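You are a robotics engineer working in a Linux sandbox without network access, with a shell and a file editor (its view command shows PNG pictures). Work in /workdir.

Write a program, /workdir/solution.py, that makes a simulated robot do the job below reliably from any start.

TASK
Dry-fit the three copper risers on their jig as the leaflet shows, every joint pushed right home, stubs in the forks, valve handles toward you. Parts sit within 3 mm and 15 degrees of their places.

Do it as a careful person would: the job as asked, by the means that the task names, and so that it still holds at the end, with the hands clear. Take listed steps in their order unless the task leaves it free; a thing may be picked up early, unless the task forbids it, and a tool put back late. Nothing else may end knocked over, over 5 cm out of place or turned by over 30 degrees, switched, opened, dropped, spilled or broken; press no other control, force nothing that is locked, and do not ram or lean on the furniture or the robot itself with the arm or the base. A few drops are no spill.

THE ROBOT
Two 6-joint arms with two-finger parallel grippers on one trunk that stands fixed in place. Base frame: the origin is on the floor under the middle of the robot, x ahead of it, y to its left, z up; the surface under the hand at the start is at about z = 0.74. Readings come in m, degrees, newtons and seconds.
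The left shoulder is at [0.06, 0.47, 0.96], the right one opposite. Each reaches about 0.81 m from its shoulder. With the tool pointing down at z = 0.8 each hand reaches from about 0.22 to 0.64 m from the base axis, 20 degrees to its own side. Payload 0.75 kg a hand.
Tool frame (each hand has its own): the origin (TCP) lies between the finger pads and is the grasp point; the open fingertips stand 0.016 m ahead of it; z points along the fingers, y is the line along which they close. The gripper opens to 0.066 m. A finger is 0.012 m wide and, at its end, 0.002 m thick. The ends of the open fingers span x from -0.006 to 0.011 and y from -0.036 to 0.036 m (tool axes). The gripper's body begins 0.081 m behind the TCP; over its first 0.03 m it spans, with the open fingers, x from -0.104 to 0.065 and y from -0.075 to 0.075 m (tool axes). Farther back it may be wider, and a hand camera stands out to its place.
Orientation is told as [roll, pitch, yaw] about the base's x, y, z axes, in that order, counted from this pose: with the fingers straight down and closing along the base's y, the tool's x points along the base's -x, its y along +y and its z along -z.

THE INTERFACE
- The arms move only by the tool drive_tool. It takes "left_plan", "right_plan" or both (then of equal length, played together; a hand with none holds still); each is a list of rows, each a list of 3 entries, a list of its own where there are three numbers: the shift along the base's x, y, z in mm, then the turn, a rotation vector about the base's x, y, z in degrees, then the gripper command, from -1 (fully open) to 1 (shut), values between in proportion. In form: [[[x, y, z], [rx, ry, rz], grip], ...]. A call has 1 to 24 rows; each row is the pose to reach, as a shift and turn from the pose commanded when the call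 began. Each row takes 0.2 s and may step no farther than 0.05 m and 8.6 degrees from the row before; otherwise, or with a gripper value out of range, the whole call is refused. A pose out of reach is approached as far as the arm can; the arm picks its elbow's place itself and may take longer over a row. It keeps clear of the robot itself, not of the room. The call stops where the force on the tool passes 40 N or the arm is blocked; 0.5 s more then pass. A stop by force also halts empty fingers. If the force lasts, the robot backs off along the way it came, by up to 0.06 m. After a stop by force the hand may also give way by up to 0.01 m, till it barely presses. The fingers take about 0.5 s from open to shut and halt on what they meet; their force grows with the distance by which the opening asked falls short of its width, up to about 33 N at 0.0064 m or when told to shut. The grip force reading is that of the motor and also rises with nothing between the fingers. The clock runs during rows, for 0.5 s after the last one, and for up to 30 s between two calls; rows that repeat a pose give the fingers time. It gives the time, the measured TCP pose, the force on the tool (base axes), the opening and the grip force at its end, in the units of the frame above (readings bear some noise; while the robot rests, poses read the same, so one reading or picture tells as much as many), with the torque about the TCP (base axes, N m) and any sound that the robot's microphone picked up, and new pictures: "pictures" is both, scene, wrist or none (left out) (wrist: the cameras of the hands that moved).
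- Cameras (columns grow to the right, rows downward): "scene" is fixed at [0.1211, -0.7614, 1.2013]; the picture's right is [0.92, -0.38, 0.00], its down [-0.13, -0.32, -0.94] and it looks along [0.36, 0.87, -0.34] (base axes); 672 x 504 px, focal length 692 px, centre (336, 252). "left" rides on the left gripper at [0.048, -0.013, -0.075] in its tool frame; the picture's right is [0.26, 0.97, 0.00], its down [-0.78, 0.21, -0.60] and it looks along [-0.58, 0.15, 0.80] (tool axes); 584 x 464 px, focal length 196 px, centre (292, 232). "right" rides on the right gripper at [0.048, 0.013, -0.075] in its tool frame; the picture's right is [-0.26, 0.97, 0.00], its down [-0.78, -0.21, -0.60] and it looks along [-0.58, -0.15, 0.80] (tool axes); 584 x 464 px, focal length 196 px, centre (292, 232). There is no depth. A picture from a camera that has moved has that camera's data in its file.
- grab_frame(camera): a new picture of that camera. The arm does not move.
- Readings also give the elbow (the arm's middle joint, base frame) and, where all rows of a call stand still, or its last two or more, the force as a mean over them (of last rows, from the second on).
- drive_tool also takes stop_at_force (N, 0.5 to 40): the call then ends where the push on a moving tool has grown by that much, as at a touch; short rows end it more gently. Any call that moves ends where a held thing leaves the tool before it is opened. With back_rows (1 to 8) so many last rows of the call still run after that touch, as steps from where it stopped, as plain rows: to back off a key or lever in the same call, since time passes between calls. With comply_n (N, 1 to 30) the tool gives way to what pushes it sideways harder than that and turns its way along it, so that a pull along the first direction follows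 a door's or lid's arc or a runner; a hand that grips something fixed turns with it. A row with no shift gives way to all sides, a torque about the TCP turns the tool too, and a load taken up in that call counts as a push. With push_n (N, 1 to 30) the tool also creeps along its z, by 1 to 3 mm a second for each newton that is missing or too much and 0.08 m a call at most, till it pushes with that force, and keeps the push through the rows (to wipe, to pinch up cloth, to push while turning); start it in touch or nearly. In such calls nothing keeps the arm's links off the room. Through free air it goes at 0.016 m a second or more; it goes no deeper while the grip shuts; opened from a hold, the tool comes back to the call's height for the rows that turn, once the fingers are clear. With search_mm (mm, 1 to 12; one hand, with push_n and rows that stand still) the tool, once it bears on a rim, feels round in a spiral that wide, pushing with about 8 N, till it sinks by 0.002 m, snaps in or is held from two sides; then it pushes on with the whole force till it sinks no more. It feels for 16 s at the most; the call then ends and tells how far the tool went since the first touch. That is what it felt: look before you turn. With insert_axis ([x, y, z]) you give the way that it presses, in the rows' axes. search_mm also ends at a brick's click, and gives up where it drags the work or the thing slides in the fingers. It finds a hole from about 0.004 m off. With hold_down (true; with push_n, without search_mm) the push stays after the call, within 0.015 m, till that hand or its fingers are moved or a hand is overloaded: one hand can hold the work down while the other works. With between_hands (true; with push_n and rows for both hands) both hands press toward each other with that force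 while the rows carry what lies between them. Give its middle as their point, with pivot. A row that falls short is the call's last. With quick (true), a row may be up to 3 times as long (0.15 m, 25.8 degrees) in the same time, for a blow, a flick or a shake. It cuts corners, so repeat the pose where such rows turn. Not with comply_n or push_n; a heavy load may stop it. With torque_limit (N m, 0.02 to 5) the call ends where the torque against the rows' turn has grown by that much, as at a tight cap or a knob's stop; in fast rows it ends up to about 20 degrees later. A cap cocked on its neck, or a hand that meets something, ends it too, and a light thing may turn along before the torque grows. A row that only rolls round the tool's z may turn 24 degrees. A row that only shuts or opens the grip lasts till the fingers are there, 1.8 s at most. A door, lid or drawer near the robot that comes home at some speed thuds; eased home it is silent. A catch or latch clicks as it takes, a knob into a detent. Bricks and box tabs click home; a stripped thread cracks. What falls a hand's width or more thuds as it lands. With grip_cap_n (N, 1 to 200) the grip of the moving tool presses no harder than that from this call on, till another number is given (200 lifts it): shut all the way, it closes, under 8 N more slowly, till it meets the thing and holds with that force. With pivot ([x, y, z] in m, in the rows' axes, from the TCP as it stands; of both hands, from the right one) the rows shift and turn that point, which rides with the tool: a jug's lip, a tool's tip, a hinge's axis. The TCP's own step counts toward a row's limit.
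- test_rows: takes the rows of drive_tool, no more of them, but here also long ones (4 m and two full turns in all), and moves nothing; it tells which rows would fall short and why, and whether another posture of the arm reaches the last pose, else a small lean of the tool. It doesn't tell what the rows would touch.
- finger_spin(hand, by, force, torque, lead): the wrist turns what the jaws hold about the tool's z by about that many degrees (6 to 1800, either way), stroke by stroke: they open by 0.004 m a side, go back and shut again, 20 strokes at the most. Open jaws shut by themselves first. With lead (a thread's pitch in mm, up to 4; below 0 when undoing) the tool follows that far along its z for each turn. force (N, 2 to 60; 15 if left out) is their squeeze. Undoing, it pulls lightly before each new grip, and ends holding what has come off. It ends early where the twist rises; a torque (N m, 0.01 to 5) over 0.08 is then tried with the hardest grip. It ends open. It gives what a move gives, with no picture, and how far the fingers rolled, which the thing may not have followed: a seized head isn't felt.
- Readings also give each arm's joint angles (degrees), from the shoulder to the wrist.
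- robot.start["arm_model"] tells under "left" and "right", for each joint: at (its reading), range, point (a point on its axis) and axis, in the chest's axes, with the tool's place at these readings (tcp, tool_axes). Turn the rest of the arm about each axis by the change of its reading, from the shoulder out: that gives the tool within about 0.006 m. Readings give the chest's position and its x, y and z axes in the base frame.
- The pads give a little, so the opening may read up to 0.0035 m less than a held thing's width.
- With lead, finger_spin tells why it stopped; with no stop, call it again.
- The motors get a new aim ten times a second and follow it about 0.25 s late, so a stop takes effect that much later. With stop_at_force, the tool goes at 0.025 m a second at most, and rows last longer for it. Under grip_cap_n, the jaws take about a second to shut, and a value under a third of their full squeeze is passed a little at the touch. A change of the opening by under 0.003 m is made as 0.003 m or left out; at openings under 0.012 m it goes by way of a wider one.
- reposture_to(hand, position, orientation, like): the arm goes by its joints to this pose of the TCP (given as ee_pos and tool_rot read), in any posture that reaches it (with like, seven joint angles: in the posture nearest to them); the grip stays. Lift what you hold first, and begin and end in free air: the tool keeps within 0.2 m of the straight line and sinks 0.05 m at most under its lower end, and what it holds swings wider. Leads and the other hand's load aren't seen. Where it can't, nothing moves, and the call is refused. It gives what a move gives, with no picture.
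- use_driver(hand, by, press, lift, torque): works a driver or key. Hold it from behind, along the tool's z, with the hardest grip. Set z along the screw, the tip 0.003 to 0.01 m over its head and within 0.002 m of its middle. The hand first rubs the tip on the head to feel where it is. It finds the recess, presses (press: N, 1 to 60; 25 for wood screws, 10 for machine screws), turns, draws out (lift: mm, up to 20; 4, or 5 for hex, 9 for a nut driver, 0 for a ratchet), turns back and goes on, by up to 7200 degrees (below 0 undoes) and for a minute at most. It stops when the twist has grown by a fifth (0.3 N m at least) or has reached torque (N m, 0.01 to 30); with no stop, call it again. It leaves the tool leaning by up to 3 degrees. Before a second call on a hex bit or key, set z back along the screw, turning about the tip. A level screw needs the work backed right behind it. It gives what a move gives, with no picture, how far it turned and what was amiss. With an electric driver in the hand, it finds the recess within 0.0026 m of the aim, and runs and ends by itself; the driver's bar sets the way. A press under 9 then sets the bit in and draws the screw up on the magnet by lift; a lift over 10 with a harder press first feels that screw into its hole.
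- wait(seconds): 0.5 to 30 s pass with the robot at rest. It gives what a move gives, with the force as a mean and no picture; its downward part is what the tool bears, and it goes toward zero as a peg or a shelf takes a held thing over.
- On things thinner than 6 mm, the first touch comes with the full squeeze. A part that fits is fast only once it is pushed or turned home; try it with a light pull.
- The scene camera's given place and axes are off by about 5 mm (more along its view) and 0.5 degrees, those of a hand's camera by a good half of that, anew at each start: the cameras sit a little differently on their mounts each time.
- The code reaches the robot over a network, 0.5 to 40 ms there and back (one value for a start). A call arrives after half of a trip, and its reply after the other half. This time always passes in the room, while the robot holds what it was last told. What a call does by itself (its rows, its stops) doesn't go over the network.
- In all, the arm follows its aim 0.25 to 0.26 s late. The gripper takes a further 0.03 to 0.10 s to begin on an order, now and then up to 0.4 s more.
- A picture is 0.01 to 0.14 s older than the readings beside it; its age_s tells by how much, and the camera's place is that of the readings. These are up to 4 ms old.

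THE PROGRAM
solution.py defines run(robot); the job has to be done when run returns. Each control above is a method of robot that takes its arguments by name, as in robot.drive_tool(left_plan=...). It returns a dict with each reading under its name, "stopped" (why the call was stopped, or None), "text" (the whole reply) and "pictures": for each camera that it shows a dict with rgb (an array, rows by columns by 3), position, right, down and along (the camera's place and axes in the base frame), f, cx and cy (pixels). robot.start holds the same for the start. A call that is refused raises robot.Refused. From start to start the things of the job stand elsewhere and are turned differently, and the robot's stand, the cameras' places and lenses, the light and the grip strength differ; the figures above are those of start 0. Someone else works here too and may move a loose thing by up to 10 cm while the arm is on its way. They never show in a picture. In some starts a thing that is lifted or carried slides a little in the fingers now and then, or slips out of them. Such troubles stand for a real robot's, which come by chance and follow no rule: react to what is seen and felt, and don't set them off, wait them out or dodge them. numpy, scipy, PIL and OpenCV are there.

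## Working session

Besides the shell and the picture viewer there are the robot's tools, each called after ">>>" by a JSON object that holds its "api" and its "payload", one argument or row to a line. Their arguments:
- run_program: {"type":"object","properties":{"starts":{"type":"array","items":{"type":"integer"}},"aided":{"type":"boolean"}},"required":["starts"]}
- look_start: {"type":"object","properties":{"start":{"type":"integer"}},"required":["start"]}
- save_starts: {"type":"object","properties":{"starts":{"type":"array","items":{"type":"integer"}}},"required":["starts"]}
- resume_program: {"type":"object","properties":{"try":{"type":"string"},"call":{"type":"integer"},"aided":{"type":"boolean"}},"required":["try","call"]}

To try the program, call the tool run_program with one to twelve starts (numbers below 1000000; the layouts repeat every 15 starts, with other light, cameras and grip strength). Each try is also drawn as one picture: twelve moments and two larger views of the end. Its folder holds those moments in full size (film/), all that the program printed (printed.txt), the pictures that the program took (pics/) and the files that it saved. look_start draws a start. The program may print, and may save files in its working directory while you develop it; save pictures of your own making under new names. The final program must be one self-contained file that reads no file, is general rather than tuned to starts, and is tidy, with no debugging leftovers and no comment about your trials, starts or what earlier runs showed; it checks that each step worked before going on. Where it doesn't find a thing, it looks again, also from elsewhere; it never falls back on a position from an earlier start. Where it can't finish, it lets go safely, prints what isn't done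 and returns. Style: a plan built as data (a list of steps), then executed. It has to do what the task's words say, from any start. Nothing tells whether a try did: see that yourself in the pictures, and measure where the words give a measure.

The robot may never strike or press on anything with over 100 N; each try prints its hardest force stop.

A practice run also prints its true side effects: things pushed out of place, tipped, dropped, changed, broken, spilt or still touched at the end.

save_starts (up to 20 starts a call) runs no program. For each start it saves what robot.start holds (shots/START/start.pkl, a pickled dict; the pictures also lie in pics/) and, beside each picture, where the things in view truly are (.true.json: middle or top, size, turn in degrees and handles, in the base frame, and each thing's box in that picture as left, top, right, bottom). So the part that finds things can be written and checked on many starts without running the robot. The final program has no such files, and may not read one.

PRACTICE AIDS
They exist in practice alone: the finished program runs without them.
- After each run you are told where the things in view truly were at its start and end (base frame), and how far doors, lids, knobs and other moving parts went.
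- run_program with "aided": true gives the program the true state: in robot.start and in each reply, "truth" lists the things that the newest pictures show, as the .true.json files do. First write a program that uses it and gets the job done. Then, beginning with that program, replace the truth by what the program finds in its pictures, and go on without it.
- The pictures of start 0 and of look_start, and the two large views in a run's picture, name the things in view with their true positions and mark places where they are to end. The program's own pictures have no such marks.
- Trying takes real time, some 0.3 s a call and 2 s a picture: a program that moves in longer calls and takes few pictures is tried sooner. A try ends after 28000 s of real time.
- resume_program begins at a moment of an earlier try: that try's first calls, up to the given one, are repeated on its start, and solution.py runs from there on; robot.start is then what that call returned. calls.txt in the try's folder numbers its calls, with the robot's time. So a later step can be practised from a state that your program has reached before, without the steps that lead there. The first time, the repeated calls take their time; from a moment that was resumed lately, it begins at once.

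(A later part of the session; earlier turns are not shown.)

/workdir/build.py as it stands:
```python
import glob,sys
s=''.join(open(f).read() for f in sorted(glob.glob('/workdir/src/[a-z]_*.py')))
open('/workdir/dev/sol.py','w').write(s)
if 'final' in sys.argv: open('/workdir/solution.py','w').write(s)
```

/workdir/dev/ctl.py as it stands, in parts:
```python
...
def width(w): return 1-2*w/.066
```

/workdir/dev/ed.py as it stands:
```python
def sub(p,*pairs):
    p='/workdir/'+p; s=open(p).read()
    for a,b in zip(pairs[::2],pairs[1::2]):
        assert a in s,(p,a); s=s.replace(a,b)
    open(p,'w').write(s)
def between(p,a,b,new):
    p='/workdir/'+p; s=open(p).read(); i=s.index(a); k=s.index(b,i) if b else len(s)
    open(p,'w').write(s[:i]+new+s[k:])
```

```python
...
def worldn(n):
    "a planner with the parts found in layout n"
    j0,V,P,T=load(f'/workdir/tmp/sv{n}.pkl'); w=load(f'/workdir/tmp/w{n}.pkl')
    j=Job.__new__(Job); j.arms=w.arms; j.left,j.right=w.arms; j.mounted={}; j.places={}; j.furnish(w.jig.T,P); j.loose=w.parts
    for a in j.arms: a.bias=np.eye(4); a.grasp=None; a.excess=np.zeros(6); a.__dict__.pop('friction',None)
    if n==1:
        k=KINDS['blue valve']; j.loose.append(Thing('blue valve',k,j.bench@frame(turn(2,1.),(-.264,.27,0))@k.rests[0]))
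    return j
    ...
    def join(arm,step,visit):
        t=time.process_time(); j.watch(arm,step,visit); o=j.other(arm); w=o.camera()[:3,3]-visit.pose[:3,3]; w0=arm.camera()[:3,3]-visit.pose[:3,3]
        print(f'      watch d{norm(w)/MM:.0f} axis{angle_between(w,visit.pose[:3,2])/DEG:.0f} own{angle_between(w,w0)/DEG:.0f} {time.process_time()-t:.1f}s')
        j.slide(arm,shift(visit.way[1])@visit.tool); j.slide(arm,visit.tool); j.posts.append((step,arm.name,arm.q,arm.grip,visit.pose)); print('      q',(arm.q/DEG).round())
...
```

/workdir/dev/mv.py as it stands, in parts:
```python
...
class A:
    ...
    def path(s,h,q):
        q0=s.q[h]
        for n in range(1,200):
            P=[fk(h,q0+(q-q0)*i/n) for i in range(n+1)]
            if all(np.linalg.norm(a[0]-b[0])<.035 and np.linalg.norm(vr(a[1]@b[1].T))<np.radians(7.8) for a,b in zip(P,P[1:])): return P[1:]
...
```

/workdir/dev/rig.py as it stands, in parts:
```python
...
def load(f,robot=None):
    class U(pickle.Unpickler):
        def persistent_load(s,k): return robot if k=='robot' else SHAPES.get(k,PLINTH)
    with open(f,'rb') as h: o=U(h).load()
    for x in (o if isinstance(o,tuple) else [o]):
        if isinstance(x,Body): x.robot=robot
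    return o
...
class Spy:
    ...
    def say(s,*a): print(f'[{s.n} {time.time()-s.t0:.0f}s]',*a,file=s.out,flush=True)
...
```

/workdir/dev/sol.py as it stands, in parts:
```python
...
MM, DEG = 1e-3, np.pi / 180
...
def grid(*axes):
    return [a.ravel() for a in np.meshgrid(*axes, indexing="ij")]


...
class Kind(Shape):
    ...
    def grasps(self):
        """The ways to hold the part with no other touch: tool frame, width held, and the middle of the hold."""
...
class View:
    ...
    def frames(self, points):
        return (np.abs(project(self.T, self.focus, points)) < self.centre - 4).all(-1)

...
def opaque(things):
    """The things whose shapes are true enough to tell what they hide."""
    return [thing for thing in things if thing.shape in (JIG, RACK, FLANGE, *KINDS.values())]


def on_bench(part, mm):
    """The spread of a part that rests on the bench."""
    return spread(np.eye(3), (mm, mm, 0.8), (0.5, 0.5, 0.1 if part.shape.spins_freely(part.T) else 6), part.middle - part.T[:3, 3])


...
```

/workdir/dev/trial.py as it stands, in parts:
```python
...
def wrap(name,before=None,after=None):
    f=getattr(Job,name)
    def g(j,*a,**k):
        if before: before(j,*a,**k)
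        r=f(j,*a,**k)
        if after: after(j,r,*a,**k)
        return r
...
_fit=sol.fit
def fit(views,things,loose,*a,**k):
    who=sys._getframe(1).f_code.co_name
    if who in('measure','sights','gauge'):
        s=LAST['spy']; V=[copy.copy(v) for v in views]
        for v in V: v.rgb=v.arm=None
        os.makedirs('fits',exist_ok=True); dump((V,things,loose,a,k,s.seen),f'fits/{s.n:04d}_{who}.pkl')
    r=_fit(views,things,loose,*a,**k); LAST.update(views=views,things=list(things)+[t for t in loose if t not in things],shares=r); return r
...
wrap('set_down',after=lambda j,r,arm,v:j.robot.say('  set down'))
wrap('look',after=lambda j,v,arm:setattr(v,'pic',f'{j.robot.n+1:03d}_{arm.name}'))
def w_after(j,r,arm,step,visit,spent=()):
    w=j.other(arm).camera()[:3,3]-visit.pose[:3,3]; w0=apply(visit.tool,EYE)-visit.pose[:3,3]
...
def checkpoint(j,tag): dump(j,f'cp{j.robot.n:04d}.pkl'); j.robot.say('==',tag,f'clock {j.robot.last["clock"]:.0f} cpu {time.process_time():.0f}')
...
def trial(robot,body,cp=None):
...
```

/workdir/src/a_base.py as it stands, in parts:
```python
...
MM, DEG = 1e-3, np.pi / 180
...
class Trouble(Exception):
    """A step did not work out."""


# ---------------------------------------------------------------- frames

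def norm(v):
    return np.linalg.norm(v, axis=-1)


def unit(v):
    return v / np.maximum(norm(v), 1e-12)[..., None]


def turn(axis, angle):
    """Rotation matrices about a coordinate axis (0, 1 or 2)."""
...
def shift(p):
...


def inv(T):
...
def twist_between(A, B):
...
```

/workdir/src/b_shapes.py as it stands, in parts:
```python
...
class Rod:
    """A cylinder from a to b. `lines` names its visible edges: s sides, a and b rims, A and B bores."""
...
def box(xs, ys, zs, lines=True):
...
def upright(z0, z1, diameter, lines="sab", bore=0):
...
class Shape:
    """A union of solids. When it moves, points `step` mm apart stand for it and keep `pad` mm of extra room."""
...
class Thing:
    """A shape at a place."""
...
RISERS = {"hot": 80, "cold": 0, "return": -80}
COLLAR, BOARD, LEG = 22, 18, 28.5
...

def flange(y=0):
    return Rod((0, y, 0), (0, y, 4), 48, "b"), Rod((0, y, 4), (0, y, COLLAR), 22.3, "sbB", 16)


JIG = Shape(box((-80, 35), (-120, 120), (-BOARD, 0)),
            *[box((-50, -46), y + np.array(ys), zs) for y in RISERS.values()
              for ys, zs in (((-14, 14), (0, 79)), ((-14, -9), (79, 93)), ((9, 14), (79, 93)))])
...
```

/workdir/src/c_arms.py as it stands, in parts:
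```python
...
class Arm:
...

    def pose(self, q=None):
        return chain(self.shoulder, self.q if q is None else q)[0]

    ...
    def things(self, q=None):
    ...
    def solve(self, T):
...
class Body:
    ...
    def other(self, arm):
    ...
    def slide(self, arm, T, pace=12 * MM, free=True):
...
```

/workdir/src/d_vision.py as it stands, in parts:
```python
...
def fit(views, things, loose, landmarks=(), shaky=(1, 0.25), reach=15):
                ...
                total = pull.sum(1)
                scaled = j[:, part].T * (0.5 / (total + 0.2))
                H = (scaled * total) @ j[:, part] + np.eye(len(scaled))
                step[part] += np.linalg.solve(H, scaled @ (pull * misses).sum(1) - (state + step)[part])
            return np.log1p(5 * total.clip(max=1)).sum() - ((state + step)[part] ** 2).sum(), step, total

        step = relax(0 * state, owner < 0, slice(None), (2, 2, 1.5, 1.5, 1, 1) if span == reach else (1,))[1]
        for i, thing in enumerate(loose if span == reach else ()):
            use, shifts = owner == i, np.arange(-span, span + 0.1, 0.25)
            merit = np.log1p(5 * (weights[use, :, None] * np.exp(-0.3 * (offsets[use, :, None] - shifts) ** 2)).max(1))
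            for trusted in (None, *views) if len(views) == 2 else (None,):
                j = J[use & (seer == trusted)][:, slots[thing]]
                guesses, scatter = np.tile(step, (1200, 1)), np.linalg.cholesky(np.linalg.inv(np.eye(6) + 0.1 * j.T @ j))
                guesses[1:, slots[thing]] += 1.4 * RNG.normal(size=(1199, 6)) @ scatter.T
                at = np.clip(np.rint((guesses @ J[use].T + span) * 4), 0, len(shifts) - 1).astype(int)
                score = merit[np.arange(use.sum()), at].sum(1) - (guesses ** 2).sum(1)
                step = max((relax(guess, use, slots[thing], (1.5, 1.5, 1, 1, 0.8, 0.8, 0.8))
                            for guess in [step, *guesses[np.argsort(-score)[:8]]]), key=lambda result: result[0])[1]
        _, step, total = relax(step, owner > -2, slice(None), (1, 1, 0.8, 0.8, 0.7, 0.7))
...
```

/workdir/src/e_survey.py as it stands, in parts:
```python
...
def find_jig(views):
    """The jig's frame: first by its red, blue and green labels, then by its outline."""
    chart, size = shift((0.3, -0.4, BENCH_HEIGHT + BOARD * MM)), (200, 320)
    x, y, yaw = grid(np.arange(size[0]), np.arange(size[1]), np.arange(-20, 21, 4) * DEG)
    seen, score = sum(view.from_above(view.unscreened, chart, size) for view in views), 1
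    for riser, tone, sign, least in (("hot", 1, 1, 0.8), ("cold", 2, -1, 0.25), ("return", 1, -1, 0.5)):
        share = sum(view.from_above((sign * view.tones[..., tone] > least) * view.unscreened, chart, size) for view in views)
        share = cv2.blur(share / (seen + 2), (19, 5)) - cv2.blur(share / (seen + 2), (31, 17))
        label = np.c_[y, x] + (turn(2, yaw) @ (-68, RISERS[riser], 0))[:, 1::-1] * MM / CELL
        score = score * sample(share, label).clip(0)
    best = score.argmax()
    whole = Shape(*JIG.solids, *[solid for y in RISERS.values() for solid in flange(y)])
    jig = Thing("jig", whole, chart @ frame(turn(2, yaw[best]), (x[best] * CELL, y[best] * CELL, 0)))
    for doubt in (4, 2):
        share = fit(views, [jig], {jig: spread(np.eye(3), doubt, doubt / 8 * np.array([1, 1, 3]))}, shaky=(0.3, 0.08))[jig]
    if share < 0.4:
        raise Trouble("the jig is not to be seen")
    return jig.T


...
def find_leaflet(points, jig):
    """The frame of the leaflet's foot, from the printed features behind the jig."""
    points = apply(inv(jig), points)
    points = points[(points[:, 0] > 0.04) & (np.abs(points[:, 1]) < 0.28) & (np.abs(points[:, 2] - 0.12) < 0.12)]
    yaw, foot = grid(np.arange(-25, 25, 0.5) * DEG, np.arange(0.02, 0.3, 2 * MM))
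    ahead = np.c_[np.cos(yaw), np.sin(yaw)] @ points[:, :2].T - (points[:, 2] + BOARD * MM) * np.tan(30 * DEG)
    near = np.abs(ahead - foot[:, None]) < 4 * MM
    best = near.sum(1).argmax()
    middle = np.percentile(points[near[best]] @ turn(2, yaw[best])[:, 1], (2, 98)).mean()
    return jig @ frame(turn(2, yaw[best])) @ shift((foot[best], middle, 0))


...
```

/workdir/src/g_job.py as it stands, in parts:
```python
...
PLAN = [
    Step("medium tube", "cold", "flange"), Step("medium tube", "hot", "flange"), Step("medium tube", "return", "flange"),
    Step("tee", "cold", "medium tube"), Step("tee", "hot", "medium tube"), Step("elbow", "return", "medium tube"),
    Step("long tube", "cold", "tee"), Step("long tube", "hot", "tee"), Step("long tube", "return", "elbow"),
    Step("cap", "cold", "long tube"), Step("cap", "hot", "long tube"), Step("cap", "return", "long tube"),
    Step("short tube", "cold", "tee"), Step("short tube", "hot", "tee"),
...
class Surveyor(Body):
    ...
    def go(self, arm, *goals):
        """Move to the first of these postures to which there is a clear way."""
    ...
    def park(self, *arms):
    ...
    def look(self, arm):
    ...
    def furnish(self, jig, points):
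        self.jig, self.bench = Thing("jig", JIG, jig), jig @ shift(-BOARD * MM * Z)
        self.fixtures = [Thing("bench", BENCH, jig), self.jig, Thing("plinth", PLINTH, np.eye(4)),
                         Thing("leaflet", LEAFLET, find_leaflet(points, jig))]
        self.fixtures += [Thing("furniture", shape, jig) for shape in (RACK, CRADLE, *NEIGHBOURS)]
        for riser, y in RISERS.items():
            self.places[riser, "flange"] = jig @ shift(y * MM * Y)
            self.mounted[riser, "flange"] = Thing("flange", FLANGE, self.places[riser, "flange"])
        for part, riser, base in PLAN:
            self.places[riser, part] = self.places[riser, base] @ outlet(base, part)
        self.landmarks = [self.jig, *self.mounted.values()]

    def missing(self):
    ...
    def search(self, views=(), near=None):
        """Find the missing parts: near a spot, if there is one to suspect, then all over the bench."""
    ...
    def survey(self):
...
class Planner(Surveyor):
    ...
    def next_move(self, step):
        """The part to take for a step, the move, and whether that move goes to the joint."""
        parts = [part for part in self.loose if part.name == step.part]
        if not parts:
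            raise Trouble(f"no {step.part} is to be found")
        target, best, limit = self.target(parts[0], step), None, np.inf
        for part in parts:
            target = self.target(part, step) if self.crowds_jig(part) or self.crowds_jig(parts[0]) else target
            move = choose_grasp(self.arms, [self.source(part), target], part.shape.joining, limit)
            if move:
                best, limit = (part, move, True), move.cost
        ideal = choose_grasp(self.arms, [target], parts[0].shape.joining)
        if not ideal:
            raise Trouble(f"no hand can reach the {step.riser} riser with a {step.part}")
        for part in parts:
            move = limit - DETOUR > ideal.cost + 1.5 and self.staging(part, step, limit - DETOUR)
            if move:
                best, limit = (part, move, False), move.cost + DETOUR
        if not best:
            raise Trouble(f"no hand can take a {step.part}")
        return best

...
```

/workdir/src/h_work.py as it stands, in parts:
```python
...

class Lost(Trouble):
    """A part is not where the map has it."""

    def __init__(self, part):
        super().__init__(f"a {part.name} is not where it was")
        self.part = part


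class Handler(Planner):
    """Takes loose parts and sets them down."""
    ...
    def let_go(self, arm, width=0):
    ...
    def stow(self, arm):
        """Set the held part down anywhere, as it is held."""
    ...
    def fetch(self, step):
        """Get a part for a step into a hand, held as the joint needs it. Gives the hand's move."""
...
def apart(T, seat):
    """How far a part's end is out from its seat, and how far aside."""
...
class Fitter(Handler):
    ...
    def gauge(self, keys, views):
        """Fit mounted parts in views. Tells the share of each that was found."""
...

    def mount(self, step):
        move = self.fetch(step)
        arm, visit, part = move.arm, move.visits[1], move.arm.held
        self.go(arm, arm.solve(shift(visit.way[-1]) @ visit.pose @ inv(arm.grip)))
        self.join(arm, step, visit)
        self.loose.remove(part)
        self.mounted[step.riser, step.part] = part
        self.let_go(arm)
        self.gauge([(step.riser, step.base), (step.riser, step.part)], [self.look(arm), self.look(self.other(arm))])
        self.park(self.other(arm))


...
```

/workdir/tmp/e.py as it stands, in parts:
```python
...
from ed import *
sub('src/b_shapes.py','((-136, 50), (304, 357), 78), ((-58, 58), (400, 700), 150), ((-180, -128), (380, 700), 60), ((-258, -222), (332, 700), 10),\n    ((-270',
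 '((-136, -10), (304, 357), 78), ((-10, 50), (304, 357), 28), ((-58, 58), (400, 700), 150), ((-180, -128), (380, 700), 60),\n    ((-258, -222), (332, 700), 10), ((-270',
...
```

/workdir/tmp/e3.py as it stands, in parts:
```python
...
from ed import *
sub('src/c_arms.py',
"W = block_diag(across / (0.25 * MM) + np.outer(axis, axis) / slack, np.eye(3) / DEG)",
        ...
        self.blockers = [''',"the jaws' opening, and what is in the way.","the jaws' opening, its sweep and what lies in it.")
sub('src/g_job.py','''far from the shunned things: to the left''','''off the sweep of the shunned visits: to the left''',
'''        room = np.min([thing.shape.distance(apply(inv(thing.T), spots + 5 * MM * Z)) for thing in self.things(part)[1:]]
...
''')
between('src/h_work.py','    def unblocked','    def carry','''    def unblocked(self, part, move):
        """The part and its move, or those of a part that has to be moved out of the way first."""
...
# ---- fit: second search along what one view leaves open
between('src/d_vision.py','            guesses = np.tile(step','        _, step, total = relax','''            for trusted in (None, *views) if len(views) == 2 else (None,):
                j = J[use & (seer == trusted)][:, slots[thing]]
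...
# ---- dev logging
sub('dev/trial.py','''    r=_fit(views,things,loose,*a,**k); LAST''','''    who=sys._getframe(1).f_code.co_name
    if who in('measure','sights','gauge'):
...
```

```bash
cd /workdir; cat > tmp/e4.py <<'EOF'
import sys; sys.path.insert(0,'/workdir/dev')
from ed import *
between('src/h_work.py','    def mount(self','','''    def withdraw(self, arm, visit):
        """Draw the held part out of its joint, and out of the fork."""
        if apart(arm.held.T, visit.pose)[1] < 15 * MM:
            for offset in visit.way[1:]:
                self.slide(arm, shift(offset) @ visit.pose @ inv(arm.grip), 6 * MM, free=False)

    def mount(self, step):
        move = self.fetch(step)
        arm, visit, part = move.arm, move.visits[1], move.arm.held
        self.go(arm, arm.solve(shift(visit.way[-1]) @ visit.pose @ inv(arm.grip)))
        try:
            self.join(arm, step, visit)
        except Trouble:
            if arm.holds():
                self.withdraw(arm, visit)
            raise
        self.loose.remove(part)
        self.mounted[step.riser, step.part] = part
        self.let_go(arm)
        self.gauge([(step.riser, step.base), (step.riser, step.part)], [self.look(arm), self.look(self.other(arm))])
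        self.park(self.other(arm))


# ---------------------------------------------------------------- the whole job

TRIES = 6


class Job(Fitter):
    """Works through the plan, and puts right what goes wrong."""

    def recover(self, trouble):
        """Empty the hands, and look for the parts whose places are no longer known."""
        lost = [trouble.part] if isinstance(trouble, Lost) else []
        for arm in self.arms:
            if arm.held and not arm.holds():
                lost.append(arm.held)
                arm.held = None
            elif arm.held:
                self.stow(arm)
        self.loose = [part for part in self.loose if part not in lost]
        if lost or isinstance(trouble, Missing):
            self.search(near=lost[0].middle if lost else None)

    def persist(self, action, *arguments):
        """Do something, recovering and trying again when it goes wrong."""
        trouble = None
        for _ in range(TRIES):
            try:
                if trouble:
                    self.recover(trouble)
                return action(*arguments)
            except Trouble as new:
                print(f"Trying again: {new}.")
                trouble = new
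        raise trouble

    def work(self):
        self.persist(self.make_room)
        for step in PLAN:
            if (step.riser, step.part) not in self.mounted:
                self.persist(self.mount, step)
''')
sub('src/h_work.py','''class Lost(Trouble):
    """A part is not where the map has it."""

    def __init__(self, part):
        super().__init__(f"a {part.name} is not where it was")
        self.part = part


''','')
sub('src/a_base.py','''    """A step did not work out."""
''','''    """A step did not work out."""


class Missing(Trouble):
    """The map has no part of a kind that is needed."""


class Lost(Trouble):
    """A part is not where the map has it."""

    def __init__(self, part):
        super().__init__(f"a {part.name} is not where it was")
        self.part = part
''')
sub('src/g_job.py','raise Trouble(f"no {step.part} is to be found")','raise Missing(f"no {step.part} is to be found")')
sub('src/c_arms.py','''    def pose(self, q=None):''','''    def holds(self):
        """Whether the jaws still stand as wide as the part they took."""
        return bool(self.held) and abs(self.width + MM - self.held.shape.grasps.width[self.grasp]) < 3.5 * MM

    def pose(self, q=None):''')
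sub('dev/trial.py',"for v in V: v.rgb=v.arm=None","for v in V: v.rgb=cv2.imencode('.png',v.rgb,[cv2.IMWRITE_PNG_COMPRESSION,1])[1]; v.arm=None",
"\nwrap('look',after=lambda j,v,arm:setattr(v,'pic',f'{j.robot.n+1:03d}_{arm.name}'))",
"""
wrap('recover',before=lambda j,t:j.robot.say('RECOVER',t,[f.name for f in traceback.extract_tb(t.__traceback__) if f.name!='g']),after=lambda j,r,t:checkpoint(j,f'recovered, missing {j.missing()}'))""")
EOF
python3 tmp/e4.py && python3 build.py && cat > solution.py <<'EOF'
import sys; sys.path.insert(0,'/workdir/dev')
from trial import *
sol.TRIES=2
def body(j):
    j.survey(); j.work()
def run(robot): trial(robot,body)
EOF
cp solution.py tmp/full.py; OMP_NUM_THREADS=1 python3 - <<'EOF'
import sys; sys.path.insert(0,'/workdir/dev')
from trial import *
from ghost import *
j0,V,P,T=load('/workdir/tmp/sv0.pkl'); j=worldn(0)
p=j.loose[3]; T0=p.T; t=time.time()
vs=sorted(V,key=lambda v:norm(v.eye-p.middle)+9*(not v.frames(p.middle)))
for n in (1,2,6): print(sol._fit(vs[:n],opaque(j.things()),{p:on_bench(p,3)}) if 0 else list(sol.fit(vs[:n],opaque(j.things()),{p:on_bench(p,3)}).values()),twist_between(T0,p.T)/MM,time.time()-t)
EOF
```

```text
[np.float64(0.6854714747649865)] [ 0.04 -0.27 -0.1   0.44 -0.69  0.  ] 0.016629695892333984
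[np.float64(0.7611379662656093)] [ 0.17  0.15 -0.31  1.61 -0.38 -0.  ] 0.04581713676452637
[np.float64(0.7509593711469265)] [ 0.12  0.08 -0.76  2.95  1.96 -0.  ] 0.11082172393798828
```

```bash
cd /workdir; cat > solution.py <<'EOF'
import sys; sys.path.insert(0,'/workdir/dev')
from trial import *
sol.TRIES=2
def body(j):
    j.survey(); j.persist(j.make_room)
    for step in PLAN[:7]: j.persist(j.mount,step)
def run(robot): trial(robot,body)
EOF
```

```text
(no output)
```

>>> {"api": "run_program", "payload": {
  "starts": [0,13],
  "aided": true
}}

```text
start 0: the program ran to its end; ended at 726 s after 327 calls; force stops 0; side effects: none; picture: runs/033_start0/film.png
truly, at the start (base frame, m): medium cut tube middle [0.408, 0.172, 0.778], turned 90.0 degrees; medium cut tube middle [0.456, 0.218, 0.778], turned 90.0 degrees; medium cut tube middle [0.504, 0.172, 0.778], turned 90.0 degrees; bright copper tee middle [0.299, 0.065, 0.749], turned -164.0 degrees; bright copper tee middle [0.309, -0.16, 0.749], turned -178.0 degrees; bright copper elbow middle [0.367, -0.015, 0.749], turned 149.0 degrees; long cut tube middle [0.613, -0.201, 0.748], turned 8.0 degrees; bright end cap middle [0.643, 0.16, 0.747], turned -131.0 degrees; long cut tube middle [0.432, -0.066, 0.748], turned -3.0 degrees; bright end cap middle [0.629, -0.126, 0.747], turned 5.0 degrees; long cut tube middle [0.39, -0.107, 0.748], turned -11.0 degrees; bright end cap middle [0.296, -0.031, 0.747], turned 83.0 degrees; short cut tube middle [0.465, 0.277, 0.762], turned -109.0 degrees; short cut tube middle [0.353, 0.333, 0.762], turned 53.0 degrees; red-handled ball valve middle [0.612, -0.007, 0.765], turned -178.0 degrees; water hammer arrester middle [0.512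, 0.249, 0.78], turned -34.0 degrees
truly, at the end (base frame, m): medium cut tube middle [0.545, 0.0, 0.801], turned -42.0 degrees; medium cut tube middle [0.545, -0.08, 0.797], turned 88.0 degrees; medium cut tube middle [0.545, 0.08, 0.8], turned -6.0 degrees; bright copper tee middle [0.537, 0.08, 0.845], turned -90.0 degrees; bright copper tee middle [0.538, 0.0, 0.845], turned 90.0 degrees; bright copper elbow middle [0.535, -0.08, 0.835], turned 90.0 degrees; long cut tube middle [0.613, -0.201, 0.748], turned 8.0 degrees; bright end cap middle [0.643, 0.16, 0.747], turned -131.0 degrees; long cut tube middle [0.486, 0.0, 0.845], turned -11.0 degrees; bright end cap middle [0.629, -0.126, 0.747], turned 5.0 degrees; long cut tube middle [0.39, -0.107, 0.748], turned -11.0 degrees; bright end cap middle [0.296, -0.031, 0.747], turned 83.0 degrees; short cut tube middle [0.465, 0.277, 0.762], turned -109.0 degrees; red-handled ball valve middle [0.305, 0.17, 0.765], turned -149.0 degrees; water hammer arrester middle [0.512, 0.249, 0.78], turned -34.0 degrees; blue-handled ball valve middle [0.392, 0.111, 0.765], turned -120.0 degrees

start 13: the program did not end by itself; ended at 94 s after 45 calls; force stops 0; side effects: none; picture: runs/033_start13/film.png
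truly, at the start (base frame, m): medium cut tube middle [0.458, 0.172, 0.778], turned 90.0 degrees; medium cut tube middle [0.506, 0.218, 0.778], turned 90.0 degrees; medium cut tube middle [0.554, 0.172, 0.778], turned 90.0 degrees; bright copper tee middle [0.346, 0.2, 0.749], turned -167.0 degrees; bright copper tee middle [0.341, -0.194, 0.749], turned 152.0 degrees; bright copper elbow middle [0.435, 0.024, 0.749], turned 132.0 degrees; long cut tube middle [0.632, -0.205, 0.748], turned -8.0 degrees; bright end cap middle [0.409, 0.222, 0.747], turned -89.0 degrees; long cut tube middle [0.54, -0.19, 0.754], turned 0.0 degrees; bright end cap middle [0.392, -0.03, 0.747], turned 126.0 degrees; long cut tube middle [0.492, -0.19, 0.754], turned 0.0 degrees; bright end cap middle [0.33, -0.123, 0.747], turned -115.0 degrees; short cut tube middle [0.467, 0.092, 0.762], turned 131.0 degrees; short cut tube middle [0.353, -0.067, 0.762], turned -70.0 degrees; red-handled ball valve middle [0.442, -0.103, 0.765], turned 82.0 degrees; water hammer arrester middle [0.674, 0.233, 0.78], turned 109.0 degrees
truly, at the end (base frame, m): medium cut tube middle [0.458, 0.172, 0.778], turned 90.0 degrees; medium cut tube middle [0.506, 0.218, 0.778], turned 90.0 degrees; medium cut tube middle [0.554, 0.172, 0.778], turned 90.0 degrees; bright copper tee middle [0.346, 0.2, 0.749], turned -167.0 degrees; bright copper tee middle [0.341, -0.194, 0.749], turned 152.0 degrees; bright copper elbow middle [0.435, 0.024, 0.749], turned 132.0 degrees; long cut tube middle [0.632, -0.205, 0.748], turned -8.0 degrees; bright end cap middle [0.409, 0.222, 0.747], turned -89.0 degrees; long cut tube middle [0.54, -0.19, 0.754], turned 0.0 degrees; bright end cap middle [0.392,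 -0.03, 0.747], turned 126.0 degrees; long cut tube middle [0.492, -0.19, 0.754], turned 0.0 degrees; bright end cap middle [0.33, -0.123, 0.747], turned -115.0 degrees; short cut tube middle [0.467, 0.092, 0.762], turned 131.0 degrees; short cut tube middle [0.353, -0.067, 0.762], turned -70.0 degrees; red-handled ball valve middle [0.442, -0.103, 0.765], turned 82.0 degrees; water hammer arrester middle [0.674, 0.233, 0.78], turned 109.0 degrees
```

```bash
cd /workdir; cat runs/033_start0/exp.txt | cut -c1-220
```

```text
[69 158s] == survey jig [549.24   3.04 755.79] missing [] clock 169 cpu 25
[69 180s] take red valve@[68, -7] R c11.0 hold[0, 0, 43] d12 az45/t41/r178 > az75/t40/r-180 STAGE[-240, 170, 7]
[73 199s]   sight True 0.54 [-0.6 -0.3 -0.5] [-0.  0. -1.] [617.   -4.4 761.8] red (612,-7,765 t0 y-178)
[79 211s]   width 0.0212
[85 231s]   set down
[85 253s] take medium tube@[-137, 173] L c6.4 hold[0, 0, 52] d8 az41/t50/r1 > az-90/t50/r-0
[90 279s]   sight True 0.67 [0.9 2.2 0. ] [-0. -0.  0.] [412.9 177.5 775.1] medi(408,172,778 t0 y90)
[93 286s]   width 0.0144
[97 307s]   watch d160 axis69 own98
[99 309s]   meas [ 0.9  0.8 28.4] tilt 0 0.66 0.66 bias [-0.8  0.8 -0.2] slip [ 1.   0.3 -1.1] [-0. -0. -0.] flan[0.2 -0.2 -0.2|0 -0 -0] medi(546,1,829 t1 y-40)
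[101 314s]      hover [17.7  0.8]
[103 315s]   meas [ 0.7 -0.2 18.1] tilt 0 0.68 0.67 bias [-0.7  1.  -0.6] slip [ 1.2  0.3 -1.4] [-0. -0. -0.] flan[0.1 -0.1 -0.2|0 0 -0] medi(546,0,819 t0 y-40)
[103 315s]      hover [18.1  0.7]
[104 318s]      push to 10.7 0.5N -> 11.1 aside 0.6 [-8.5, 5.0, 3.9]
[105 322s]      push to 10.7 2.5N -> 5.1 aside 1.1 [-5.0, 4.1, 1.3]
[107 323s]   meas [-0.5  1.2  4.7] tilt 0 0.64 0.63 bias [-0.8  0.7 -0.5] slip [ 1.2  0.2 -1.2] [-0. -0. -0.] flan[0.1 -0.1 -0.0|0 -0 0] medi(545,1,805 t2 y-41)
[108 328s]      push to 1.0 2N -> -0.1 aside 0.2 [-1.8, 2.6, 4.1]
[109 330s]      push to -0.5 5N -> -0.2 aside 0.2 [-3.9, 2.2, 8.3]
[112 334s]   meas [-0.4 -0.6  0.2] tilt 1 0.66 0.70 bias [-0.9  0.9 -0.5] slip [ 0.6 -0.2 -0.8] [-0. -1. -1.] flan[0.1 -0.1 0.0|0 -0 -0] medi(545,0,801 t0 y-41)
[117 339s]   gauge flan[0.2 -0.0 -0.3|-0 -0 0]0.70 medi[0.1 -0.5 -0.7|-0 0 -0]0.62 medi(545,0,800 t0 y-41)
[119 346s] == cold medium tube clock 316 cpu 76
[119 350s] take medium tube@[-41, 172] L c3.7 hold[0, 0, 45] d2 az10/t49/r-0 > az-84/t50/r-0
[123 363s]   sight True 0.64 [2.5 1.2 0.5] [ 1.  0. -0.] [510.5 176.3 774.9] medi(504,172,778 t0 y90)
[126 370s]   width 0.0144
[130 386s]   watch d165 axis62 own101
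[132 388s]   meas [ 0.6  1.7 27.6] tilt 0 0.65 0.66 bias [-0.5  0.6 -0.2] slip [ 1.  -0.4 -1.6] [-0.  0.  0.] flan[0.2 0.1 -0.1|0 0 -0] medi(546,82,828 t1 y-5)
[133 391s]      hover [17.3  0.4]
[135 392s]   meas [-0.1  0.  17.6] tilt 0 0.68 0.68 bias [-0.6  0.8 -0.8] slip [ 1.3 -0.4 -1.8] [ 0. -0. -0.] flan[0.1 -0.1 0.2|0 -0 -0] medi(546,81,818 t1 y-5)
[135 392s]      hover [17.6  0.1]
[136 396s]      push to 10.7 0.5N -> 11.0 aside 0.2 [-6.6, 3.3, 3.6]
[137 401s]      push to 10.7 2.5N -> 5.6 aside 1.6 [-3.9, 0.6, 1.7]
[139 402s]   meas [ 0.2 -0.6  5.8] tilt 3 0.66 0.69 bias [-0.7  0.3 -0.8] slip [-0.4  0.   0.1] [-0. -4.  1.] flan[0.2 0.1 -0.1|-0 -0 0] medi(545,82,806 t3 y-6)
[140 408s]      push to 1.0 2N -> 1.8 aside 0.5 [2.4, -2.3, -3.9]
[141 412s]      push to -0.5 5N -> 0.0 aside 0.5 [-1.6, -0.1, 8.4]
[144 417s]   meas [ 0.1 -0.6  1.1] tilt 1 0.66 0.67 bias [-0.6 -0.  -1. ] slip [-0.6  0.1  0.3] [-0. -4.  0.] flan[0.2 0.3 -0.0|-0 -0 0] medi(545,80,801 t1 y-5)
[149 424s]   gauge flan[0.2 0.2 -0.3|-0 0 0]0.72 medi[0.0 -0.2 -0.2|0 -0 -0]0.67 medi(545,80,800 t0 y-5)
[151 431s] == hot medium tube clock 384 cpu 86
[151 436s] take medium tube@[-88, 219] L c2.9 hold[0, 0, 45] d2 az-145/t0/r-145 > az-120/t0/r-121 STAGE[-180, 50, 15]
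[154 447s]   sight True 0.48 [-0.1  0.2 -0.6] [-0. -0.  0.] [460.1 222.1 773.8] medi(456,218,778 t0 y90)
[157 453s]   width 0.0144
[163 468s]   set down
[163 469s] take medium tube@[-179, 50] R c2.7 hold[0, 0, 31] d8 az80/t60/r0 > az78/t60/r0
[168 479s]   sight True 0.67 [ 0.3  0.5 -1.2] [-0.  0. -0.] [370.3  52.6 769.3] medi(366,49,772 t0 y90)
[171 484s]   width 0.0144
[174 498s]   watch d164 axis60 own101
[176 500s]   meas [-0.1 -1.1 29.5] tilt 1 0.53 0.68 bias [-0.3 -0.2 -1.2] slip [ 1.6 -0.2 -0.7] [ 0. -1. -0.] flan[0.2 -0.1 -0.3|0 -0 0] medi(544,-81,829 t0 y87)
[177 503s]      hover [15.8  0.5]
[179 504s]   meas [ 0.1 -0.3 16. ] tilt 1 0.56 0.70 bias [-0.3 -0.1 -1.8] slip [ 1.7  0.1 -0.5] [-0. -1.  0.] flan[0.1 -0.0 -0.1|-0 -0 0] medi(545,-80,816 t0 y87)
[179 504s]      hover [16.   0.3]
[180 506s]      push to 10.7 0.5N -> 9.6 aside 1.4 [-3.6, -1.9, 2.9]
[182 508s]   meas [-1.3  0.2  9.4] tilt 1 0.56 0.65 bias [-0.4 -0.1 -1.7] slip [ 1.6 -0.  -0.4] [ 0. -1.  0.] flan[0.2 -0.1 -0.0|-0 -0 0] medi(544,-80,810 t0 y88)
[183 512s]      push to 1.0 2N -> -1.3 aside 0.1 [-0.4, -0.3, 2.1]
[184 514s]      push to -0.5 5N -> -1.8 aside 0.4 [7.0, 4.8, -2.5]
[187 518s]   meas [ 0.6  0.3 -1.2] tilt 1 0.55 0.65 bias [-0.5 -0.1 -1.7] slip [ 1.6 -0.3 -0. ] [ 0. -2. -0.] flan[0.1 -0.1 0.0|0 -0 0] medi(545,-80,799 t1 y88)
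[192 524s]   gauge flan[0.3 -0.2 -0.5|0 -0 0]0.60 medi[0.6 -0.2 -1.7|0 0 -0]0.52 medi(545,-80,797 t0 y87)
[194 532s] == return medium tube clock 475 cpu 98
[194 533s] take tee@[-237, -161] R c5.3 hold[0, 0, 44] d12 az-88/t20/r-180 > az90/t70/r0
[197 541s]   sight True 0.65 [ 0.2  0.3 -1.5] [-0.  0. -0.] [ 313.4 -158.1  745.7] tee(309,-160,749 t90 y-178)
[201 551s]   width 0.0164
[203 563s]   watch d124 axis56 own89
[205 565s]   meas [ 0.7  0.  32. ] tilt 1 0.60 0.61 bias [-0.9  0.5 -1.1] slip [ 0.  -0.2  1.5] [ 1. -1.  0.] medi[0.5 0.5 -0.8|0 0 -0] medi(545,0,800 t0 y-41) tee(538,1,876 t180 y90)
[206 568s]      hover [18.6  0.6]
[208 569s]   meas [-0.2  0.6 18.1] tilt 2 0.56 0.63 bias [-1.2  0.3 -1. ] slip [ 0.2 -0.   1. ] [1. 1. 1.] medi[0.7 0.3 -0.4|1 -0 0] medi(545,0,800 t0 y-41) tee(537,2,863 t179 y92)
[208 569s]      hover [18.1  0.7]
[209 574s]      push to 8.2 0.5N -> 13.0 aside 1.1 [-3.8, -1.1, 4.5]
[212 582s]      hover [14.8  0.4]
[213 585s]      push to 8.2 0.5N -> 13.0 aside 1.6 [-3.3, -2.1, 4.5]
[214 588s]      hover [17.4  1.2]
[215 590s]      push to 8.2 0.5N -> 8.7 aside 0.4 [-3.0, -2.0, 1.5]
[217 592s]   meas [-0.  -0.6  7.6] tilt 1 0.68 0.63 bias [-1.   0.3 -0.6] slip [ 0.  -0.   1.6] [ 1. -1.  1.] medi[0.6 0.5 0.3|-1 -0 -0] medi(545,0,801 t0 y-41) tee(537,0,853 t179 y92)
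[218 596s]      push to 1.0 2N -> -0.2 aside 0.6 [0.1, -0.5, 5.1]
[219 599s]      push to -0.5 5N -> -0.2 aside 0.7 [4.0, 1.1, 8.7]
[222 605s]   meas [-0.2  0.1 -0.1] tilt 1 0.60 0.65 bias [-1.3  0.4 -0.6] slip [-0.2 -0.1  2.1] [ 1. -2.  1.] medi[0.8 0.6 -0.4|1 1 -0] medi(545,0,801 t0 y-41) tee(537,0,845 t179 y91)
[227 612s]   gauge medi[0.5 0.3 0.1|1 -0 0]0.65 tee[0.9 -0.5 -0.6|0 0 0]0.61 medi(545,0,800 t0 y-41) tee(537,0,845 t180 y91)
[228 616s] == cold tee clock 540 cpu 103
[228 616s] take tee@[-247, 65] L c4.5 hold[0, 0, 44] d12 az105/t20/r179 > az-90/t70/r-0
[233 626s]   sight True 0.65 [-0.4  1.   0.8] [0. 0. 0.] [301.9  68.5 747.4] tee(299,65,749 t90 y-164)
[236 633s]   width 0.0164
[239 652s]   watch d158 axis68 own83
[241 654s]   meas [ 2.7  0.3 28.5] tilt 1 0.41 0.60 bias [-0.8 -0.6 -0.1] slip [0.6 0.9 1.4] [ 1. -0.  1.] medi[0.1 1.0 -0.6|2 -0 0] medi(545,80,800 t0 y-5) tee(539,80,873 t2 y-90)
[243 659s]      hover [17.   0.7]
[245 660s]   meas [-0.2 -0.4 16.6] tilt 1 0.50 0.61 bias [-0.7 -0.4  0.3] slip [0.8 1.3 1.3] [ 0. -0.  1.] medi[0.4 0.5 -0.7|2 -1 0] medi(545,80,800 t0 y-5) tee(536,79,862 t1 y-89)
[245 661s]      hover [16.6  0.4]
[246 664s]      push to 8.2 0.5N -> 7.5 aside 0.2 [-0.9, 0.7, 1.7]
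[248 666s]   meas [ 0.1 -0.8  7.4] tilt 2 0.53 0.63 bias [-0.7 -0.5  0.3] slip [0.4 1.6 1.9] [-0. -1.  2.] medi[0.3 -0.1 -0.4|0 0 0] medi(545,80,801 t1 y-5) tee(536,79,853 t0 y-89)
[249 671s]      push to 1.0 2N -> 0.0 aside 0.4 [-4.5, -0.4, 3.2]
[250 674s]      push to -0.5 5N -> -0.4 aside 1.2 [1.2, 0.7, 7.5]
[253 678s]   meas [ 0.8 -1.1 -0.4] tilt 1 0.64 0.60 bias [-1.  -0.6  0.5] slip [0.2 1.9 2.3] [-0. -2.  3.] medi[0.4 0.3 0.1|-0 -0 -0] medi(545,80,801 t1 y-6) tee(537,80,846 t1 y-90)
[258 684s]   gauge medi[0.1 -0.1 -0.2|-0 -1 0]0.55 tee[0.0 -0.2 -0.7|-0 1 -0]0.56 medi(545,80,800 t0 y-6) tee(537,80,845 t0 y-90)
[260 689s] == hot tee clock 599 cpu 106
[260 690s] take elbow@[-178, -14] R c7.8 hold[0, 0, 7] d12 az-159/t9/r-174 > az90/t80/r0
[265 703s]   sight True 0.72 [-0.1 -0.  -0.7] [ 0. -0.  1.] [371.  -11.7 746.1] elbo(367,-15,749 t90 y149)
[268 709s]   width 0.0164
[272 727s]   watch d133 axis64 own120
[274 728s]   meas [-1.   0.5 33.4] tilt 0 0.54 0.50 bias [-1.   0.2 -0.8] slip [-0.1  0.6  0.4] [1. 0. 0.] medi[0.7 -0.6 -2.6|-1 0 -0] medi(545,-80,797 t0 y87) elbo(535,-78,870 t91 y91)
[275 732s]      hover [17.6  0.6]
[277 733s]   meas [-0.4  0.1 14.6] tilt 1 0.54 0.50 bias [-1.   0.3 -0.7] slip [0.1 0.7 0.4] [1. 2. 1.] medi[0.8 -0.7 0.1|-2 -0 -0] medi(545,-80,797 t0 y87) elbo(536,-79,854 t90 y92)
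[278 735s]      hover [17.3  0.9]
[279 739s]      push to 8.2 0.5N -> 6.8 aside 0.6 [-3.9, -2.4, 3.0]
[281 741s]   meas [-0.1 -0.4  6.9] tilt 2 0.56 0.51 bias [-0.9 -0.3 -1.5] slip [ 1.   0.7 -0.8] [0. 3. 1.] medi[0.3 -0.5 -0.0|-1 -1 0] medi(545,-80,797 t1 y88) elbo(536,-79,846 t91 y92)
[282 745s]      push to 1.0 2N -> -1.2 aside 1.2 [1.3, -0.1, 2.7]
[283 748s]      push to -0.5 5N -> -1.8 aside 1.4 [-0.7, -2.3, 7.8]
[286 752s]   meas [-0.3 -0.6 -0.9] tilt 1 0.63 0.55 bias [-0.6 -0.5 -1.3] slip [ 0.7  0.8 -0.6] [1. 3. 2.] medi[0.6 0.0 0.1|-1 0 0] medi(545,-79,797 t2 y88) elbo(536,-79,838 t90 y91)
[291 758s]   gauge medi[0.3 -0.6 -1.0|-1 -1 0]0.61 elbo[-0.5 0.5 -1.5|-0 -1 1]0.35 medi(545,-80,797 t0 y88) elbo(535,-80,835 t90 y90)
[293 763s] == return elbow clock 661 cpu 111
[293 765s] take long tube@[-113, -66] R c6.1 hold[0, 0, 61] d12 az87/t29/r180 > az10/t30/r-168
[297 773s]   sight True 0.77 [ 0.  -0.7 -0.8] [ 0. -0.  1.] [436.7 -64.2 745.9] long(432,-66,748 t90 y-3)
[300 779s]   width 0.0144
[304 799s]   watch d133 axis82 own79
[306 800s]   meas [25.3  0.  19.8] tilt 3 0.54 0.65 bias [-0.7 -0.5 -1.2] slip [-1.   0.4  0.2] [0. 1. 1.] tee[0.4 0.0 -0.3|1 -0 2] medi(545,0,800 t0 y-41) tee(537,0,845 t180 y91) long(467,0,870 t90 y84)
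[309 807s]      hover [15.6  0.2]
[310 811s]      hover [16.9  1. ]
[312 813s]   meas [ 0.4  1.1 16.9] tilt 1 0.62 0.69 bias [-0.7 -0.5 -1.1] slip [-0.9  0.2  0.1] [0. 1. 1.] tee[0.5 -0.7 -0.1|2 0 1] medi(545,0,800 t0 y-41) tee(537,0,845 t180 y91) long(469,1,847 t93 y129)
[312 813s]      hover [16.9  1.2]
[313 817s]      push to 6.7 0.5N -> 6.1 aside 1.4 [-1.2, -0.7, -0.9]
[315 819s]   meas [1.1 0.2 7.5] tilt 1 0.46 0.64 bias [-0.7 -0.4 -1.3] slip [-1.2  0.3 -0. ] [0. 2. 1.] tee[1.6 -0.8 -0.1|1 2 2] medi(546,0,801 t1 y-41) tee(539,-1,845 t178 y93) long(480,0,849 t93 y117)
[316 822s]      push to -2.0 2N -> -2.9 aside 1.1 [-1.2, 2.7, 1.9]
[317 826s]      push to -4.0 4N -> -3.2 aside 1.3 [-4.6, 1.0, 3.8]
[320 833s]   meas [1.4 0.2 0.4] tilt 1 0.49 0.67 bias [-0.8 -0.4 -1.5] slip [-0.6  0.2 -1.2] [0. 3. 1.] tee[1.9 -0.9 0.6|1 1 0] medi(545,0,801 t1 y-42) tee(539,-1,847 t177 y89) long(487,0,848 t91 y115)
[325 840s]   gauge tee[1.1 -0.3 -0.3|1 -0 2]0.58 long[0.7 -0.4 -0.2|-0 -1 -0]0.66 medi(545,0,801 t1 y-42) tee(538,0,845 t179 y90) long(486,0,845 t89 y-11)
[327 846s] == cold long tube clock 726 cpu 116
```

```bash
cd /workdir; ls runs/033_start13; tail -20 runs/033_start13/printed.txt; cat runs/033_start13/exp.txt; tail -3 runs/033_start13/calls.txt; free -m; dmesg 2>/dev/null | tail -3; ps aux --sort=-rss | head -5 | cut -c1-200
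```

```text
calls.txt
exp.txt
film
film.png
pics
printed.txt
solution.py
43 88.7 s drive_tool
44 88.7 s grab_frame
45 93.8 s drive_tool
               total        used        free      shared  buff/cache   available
Mem:            3984         297        3650          13         255        3686
Swap:              0           0           0
USER       PID %CPU %MEM    VSZ   RSS TTY      STAT START   TIME COMMAND
root         1  0.2  0.3  67020 14512 ?        S<Ll Dec26   0:45 /process_api --firecracker-init --addr 0.0.0.0:2024 --max-ws-buffer-size 32768 --block-local-connections --log-vsock-port 5002 --contro
agent     6621  0.0  0.1   7112  4232 ?        R    00:15   0:00 ps aux --sort=-rss
agent      444  0.0  0.0   6156  3644 ?        Ss   Dec26   0:00 bash /dev/fd/3
```

View /workdir/runs/033_start0/0187_m.jpg

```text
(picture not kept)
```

```bash
cd /workdir; cat > tmp/e5.py <<'EOF'
import sys; sys.path.insert(0,'/workdir/dev')
from ed import *
sub('src/d_vision.py','''            use, shifts = owner == i, np.arange(-span, span + 0.1, 0.25)
''','''            use, shifts = owner == i, np.arange(-span, span + 0.1, 0.25)
            use &= use.cumsum() % (use.sum() // 1000 + 1) == 0
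''')
between('src/b_shapes.py','def flange(y=0)','TOPS = ','''JIG = Shape(box((-80, 35), (-120, 120), (-BOARD, 0)), *[Rod((0, y, 0), (0, y, 4), 48, "b") for y in RISERS.values()],
            *[box((-50, -46), y + np.array(ys), zs) for y in RISERS.values()
              for ys, zs in (((-14, 14), (0, 79)), ((-14, -9), (79, 93)), ((9, 14), (79, 93)))])
FLANGE = Shape(upright(4, COLLAR, 22.3, "sbB", 16))
FLANGES = {riser: shift(np.array([0, y, 25 - LEG if riser == "return" else 0]) * MM) for riser, y in RISERS.items()}
''')
sub('src/e_survey.py','''    whole = Shape(*JIG.solids, *[solid for y in RISERS.values() for solid in flange(y)])
    jig = Thing("jig", whole, chart''','''    jig = Thing("jig", JIG, chart''')
sub('src/g_job.py','''        for riser, y in RISERS.items():
            self.places[riser, "flange"] = jig @ shift(y * MM * Y)
''','''        for riser, place in FLANGES.items():
            self.places[riser, "flange"] = jig @ place
''')
EOF
python3 tmp/e5.py && python3 build.py && python3 tmp/m1.py; cat > tmp/m2.py <<'EOF'
import sys; sys.path.insert(0,'/workdir/dev')
from ghost import *
for n in range(15):
    j,V,P,T=load(f'/workdir/tmp/sv{n}.pkl'); w=load(f'/workdir/tmp/w{n}.pkl'); x=twist_between(w.jig.T,find_jig(V[:20])); print(n,x[:3]/MM,x[3:]/DEG,flush=True)
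EOF
python3 tmp/m2.py
cat > solution.py <<'EOF'
import sys; sys.path.insert(0,'/workdir/dev')
from trial import *
sol.TRIES=2
def body(j):
    for k in j.places:
        if k[0]=='return': j.places[k]=shift(-3.5*MM*Z)@j.places[k]
    j.mounted['return','flange'].T=j.places['return','flange']
    j.work()
def run(robot): trial(robot,body,'/workdir/runs/033_start0/cp0327.pkl')
EOF
```

```text
import 99 MB 0.7
load 20 101 MB 0.7
cal 182 MB 5.1
jig 413 MB 8.0
world 853 MB 8.6
vp 853 MB 9.8
chart 853 MB 10.6
parts 18 853 MB 36.1
0 [0.09 0.07 0.03] [ 0.   -0.03  0.02]
1 [ 0.09 -0.06  0.11] [-0.02 -0.02  0.01]
2 [ 0.09  0.04 -0.01] [ 0.01 -0.03  0.  ]
3 [0.14 0.01 0.03] [-0.03 -0.02 -0.  ]
4 [ 0.15  0.02 -0.07] [-0.01 -0.01  0.03]
5 [ 0.1   0.15 -0.06] [-0.01 -0.03  0.03]
6 [ 0.09 -0.06  0.05] [-0.01 -0.04  0.  ]
7 [0.12 0.05 0.08] [-0.01 -0.02  0.03]
8 [ 0.13 -0.11  0.02] [-0.04 -0.01  0.02]
9 [ 0.17 -0.07 -0.05] [-0.02 -0.03 -0.  ]
10 [0.09 0.05 0.09] [-0.   -0.02  0.03]
11 [ 0.09 -0.    0.02] [-0.   -0.02  0.  ]
12 [0.02 0.01 0.04] [ 0.01 -0.01  0.01]
13 [ 0.2   0.04 -0.09] [ 0.01 -0.03  0.01]
14 [ 0.09  0.02 -0.03] [-0.01  0.01  0.  ]
```

```bash
cd /workdir; python3 - <<'EOF'
import sys; sys.path.insert(0,'/workdir/dev')
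from ed import *
sub('src/e_survey.py','''    yaw, foot = grid(''','''    points = points[::len(points) // 800 + 1]
    yaw, foot = grid(''')
EOF
python3 build.py
```

```text
(no output)
```

>>> {"api": "resume_program", "payload": {
  "try": "033_start0",
  "call": 327,
  "aided": true
}}

```text
start 0: the program ran to its end; ended at 1280 s after 278 calls; force stops 0; side effects: none; picture: runs/034_start0/film.png
truly, at the start (base frame, m): medium cut tube middle [0.408, 0.172, 0.778], turned 90.0 degrees; medium cut tube middle [0.456, 0.218, 0.778], turned 90.0 degrees; medium cut tube middle [0.504, 0.172, 0.778], turned 90.0 degrees; bright copper tee middle [0.299, 0.065, 0.749], turned -164.0 degrees; bright copper tee middle [0.309, -0.16, 0.749], turned -178.0 degrees; bright copper elbow middle [0.367, -0.015, 0.749], turned 149.0 degrees; long cut tube middle [0.613, -0.201, 0.748], turned 8.0 degrees; bright end cap middle [0.643, 0.16, 0.747], turned -131.0 degrees; long cut tube middle [0.432, -0.066, 0.748], turned -3.0 degrees; bright end cap middle [0.629, -0.126, 0.747], turned 5.0 degrees; long cut tube middle [0.39, -0.107, 0.748], turned -11.0 degrees; bright end cap middle [0.296, -0.031, 0.747], turned 83.0 degrees; short cut tube middle [0.465, 0.277, 0.762], turned -109.0 degrees; short cut tube middle [0.353, 0.333, 0.762], turned 53.0 degrees; red-handled ball valve middle [0.612, -0.007, 0.765], turned -178.0 degrees; water hammer arrester middle [0.512, 0.249, 0.78], turned -34.0 degrees
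truly, at the end (base frame, m): medium cut tube middle [0.545, 0.0, 0.801], turned -43.0 degrees; medium cut tube middle [0.545, -0.08, 0.797], turned 87.0 degrees; medium cut tube middle [0.545, 0.08, 0.801], turned -5.0 degrees; bright copper tee middle [0.537, 0.08, 0.845], turned -90.0 degrees; bright copper tee middle [0.537, 0.0, 0.845], turned 89.0 degrees; bright copper elbow middle [0.536, -0.08, 0.836], turned 90.0 degrees; long cut tube middle [0.482, -0.08, 0.845], turned 83.0 degrees; bright end cap middle [0.444, 0.08, 0.844], turned 89.0 degrees; long cut tube middle [0.485, 0.001, 0.845], turned 2.0 degrees; bright end cap middle [0.439, -0.08, 0.843], turned 90.0 degrees; long cut tube middle [0.485, 0.08, 0.845], turned -17.0 degrees; bright end cap middle [0.444, 0.001, 0.844], turned 91.0 degrees; short cut tube middle [0.546, 0.0, 0.88], turned 142.0 degrees; short cut tube middle [0.545, 0.08, 0.88], turned -7.0 degrees; red-handled ball valve middle [0.305, 0.17, 0.765], turned -149.0 degrees; water hammer arrester middle [0.512, 0.249, 0.78], turned -34.0 degrees
Trying again: a blue valve is not where it was.
Trying again: a blue valve is not where it was.
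```

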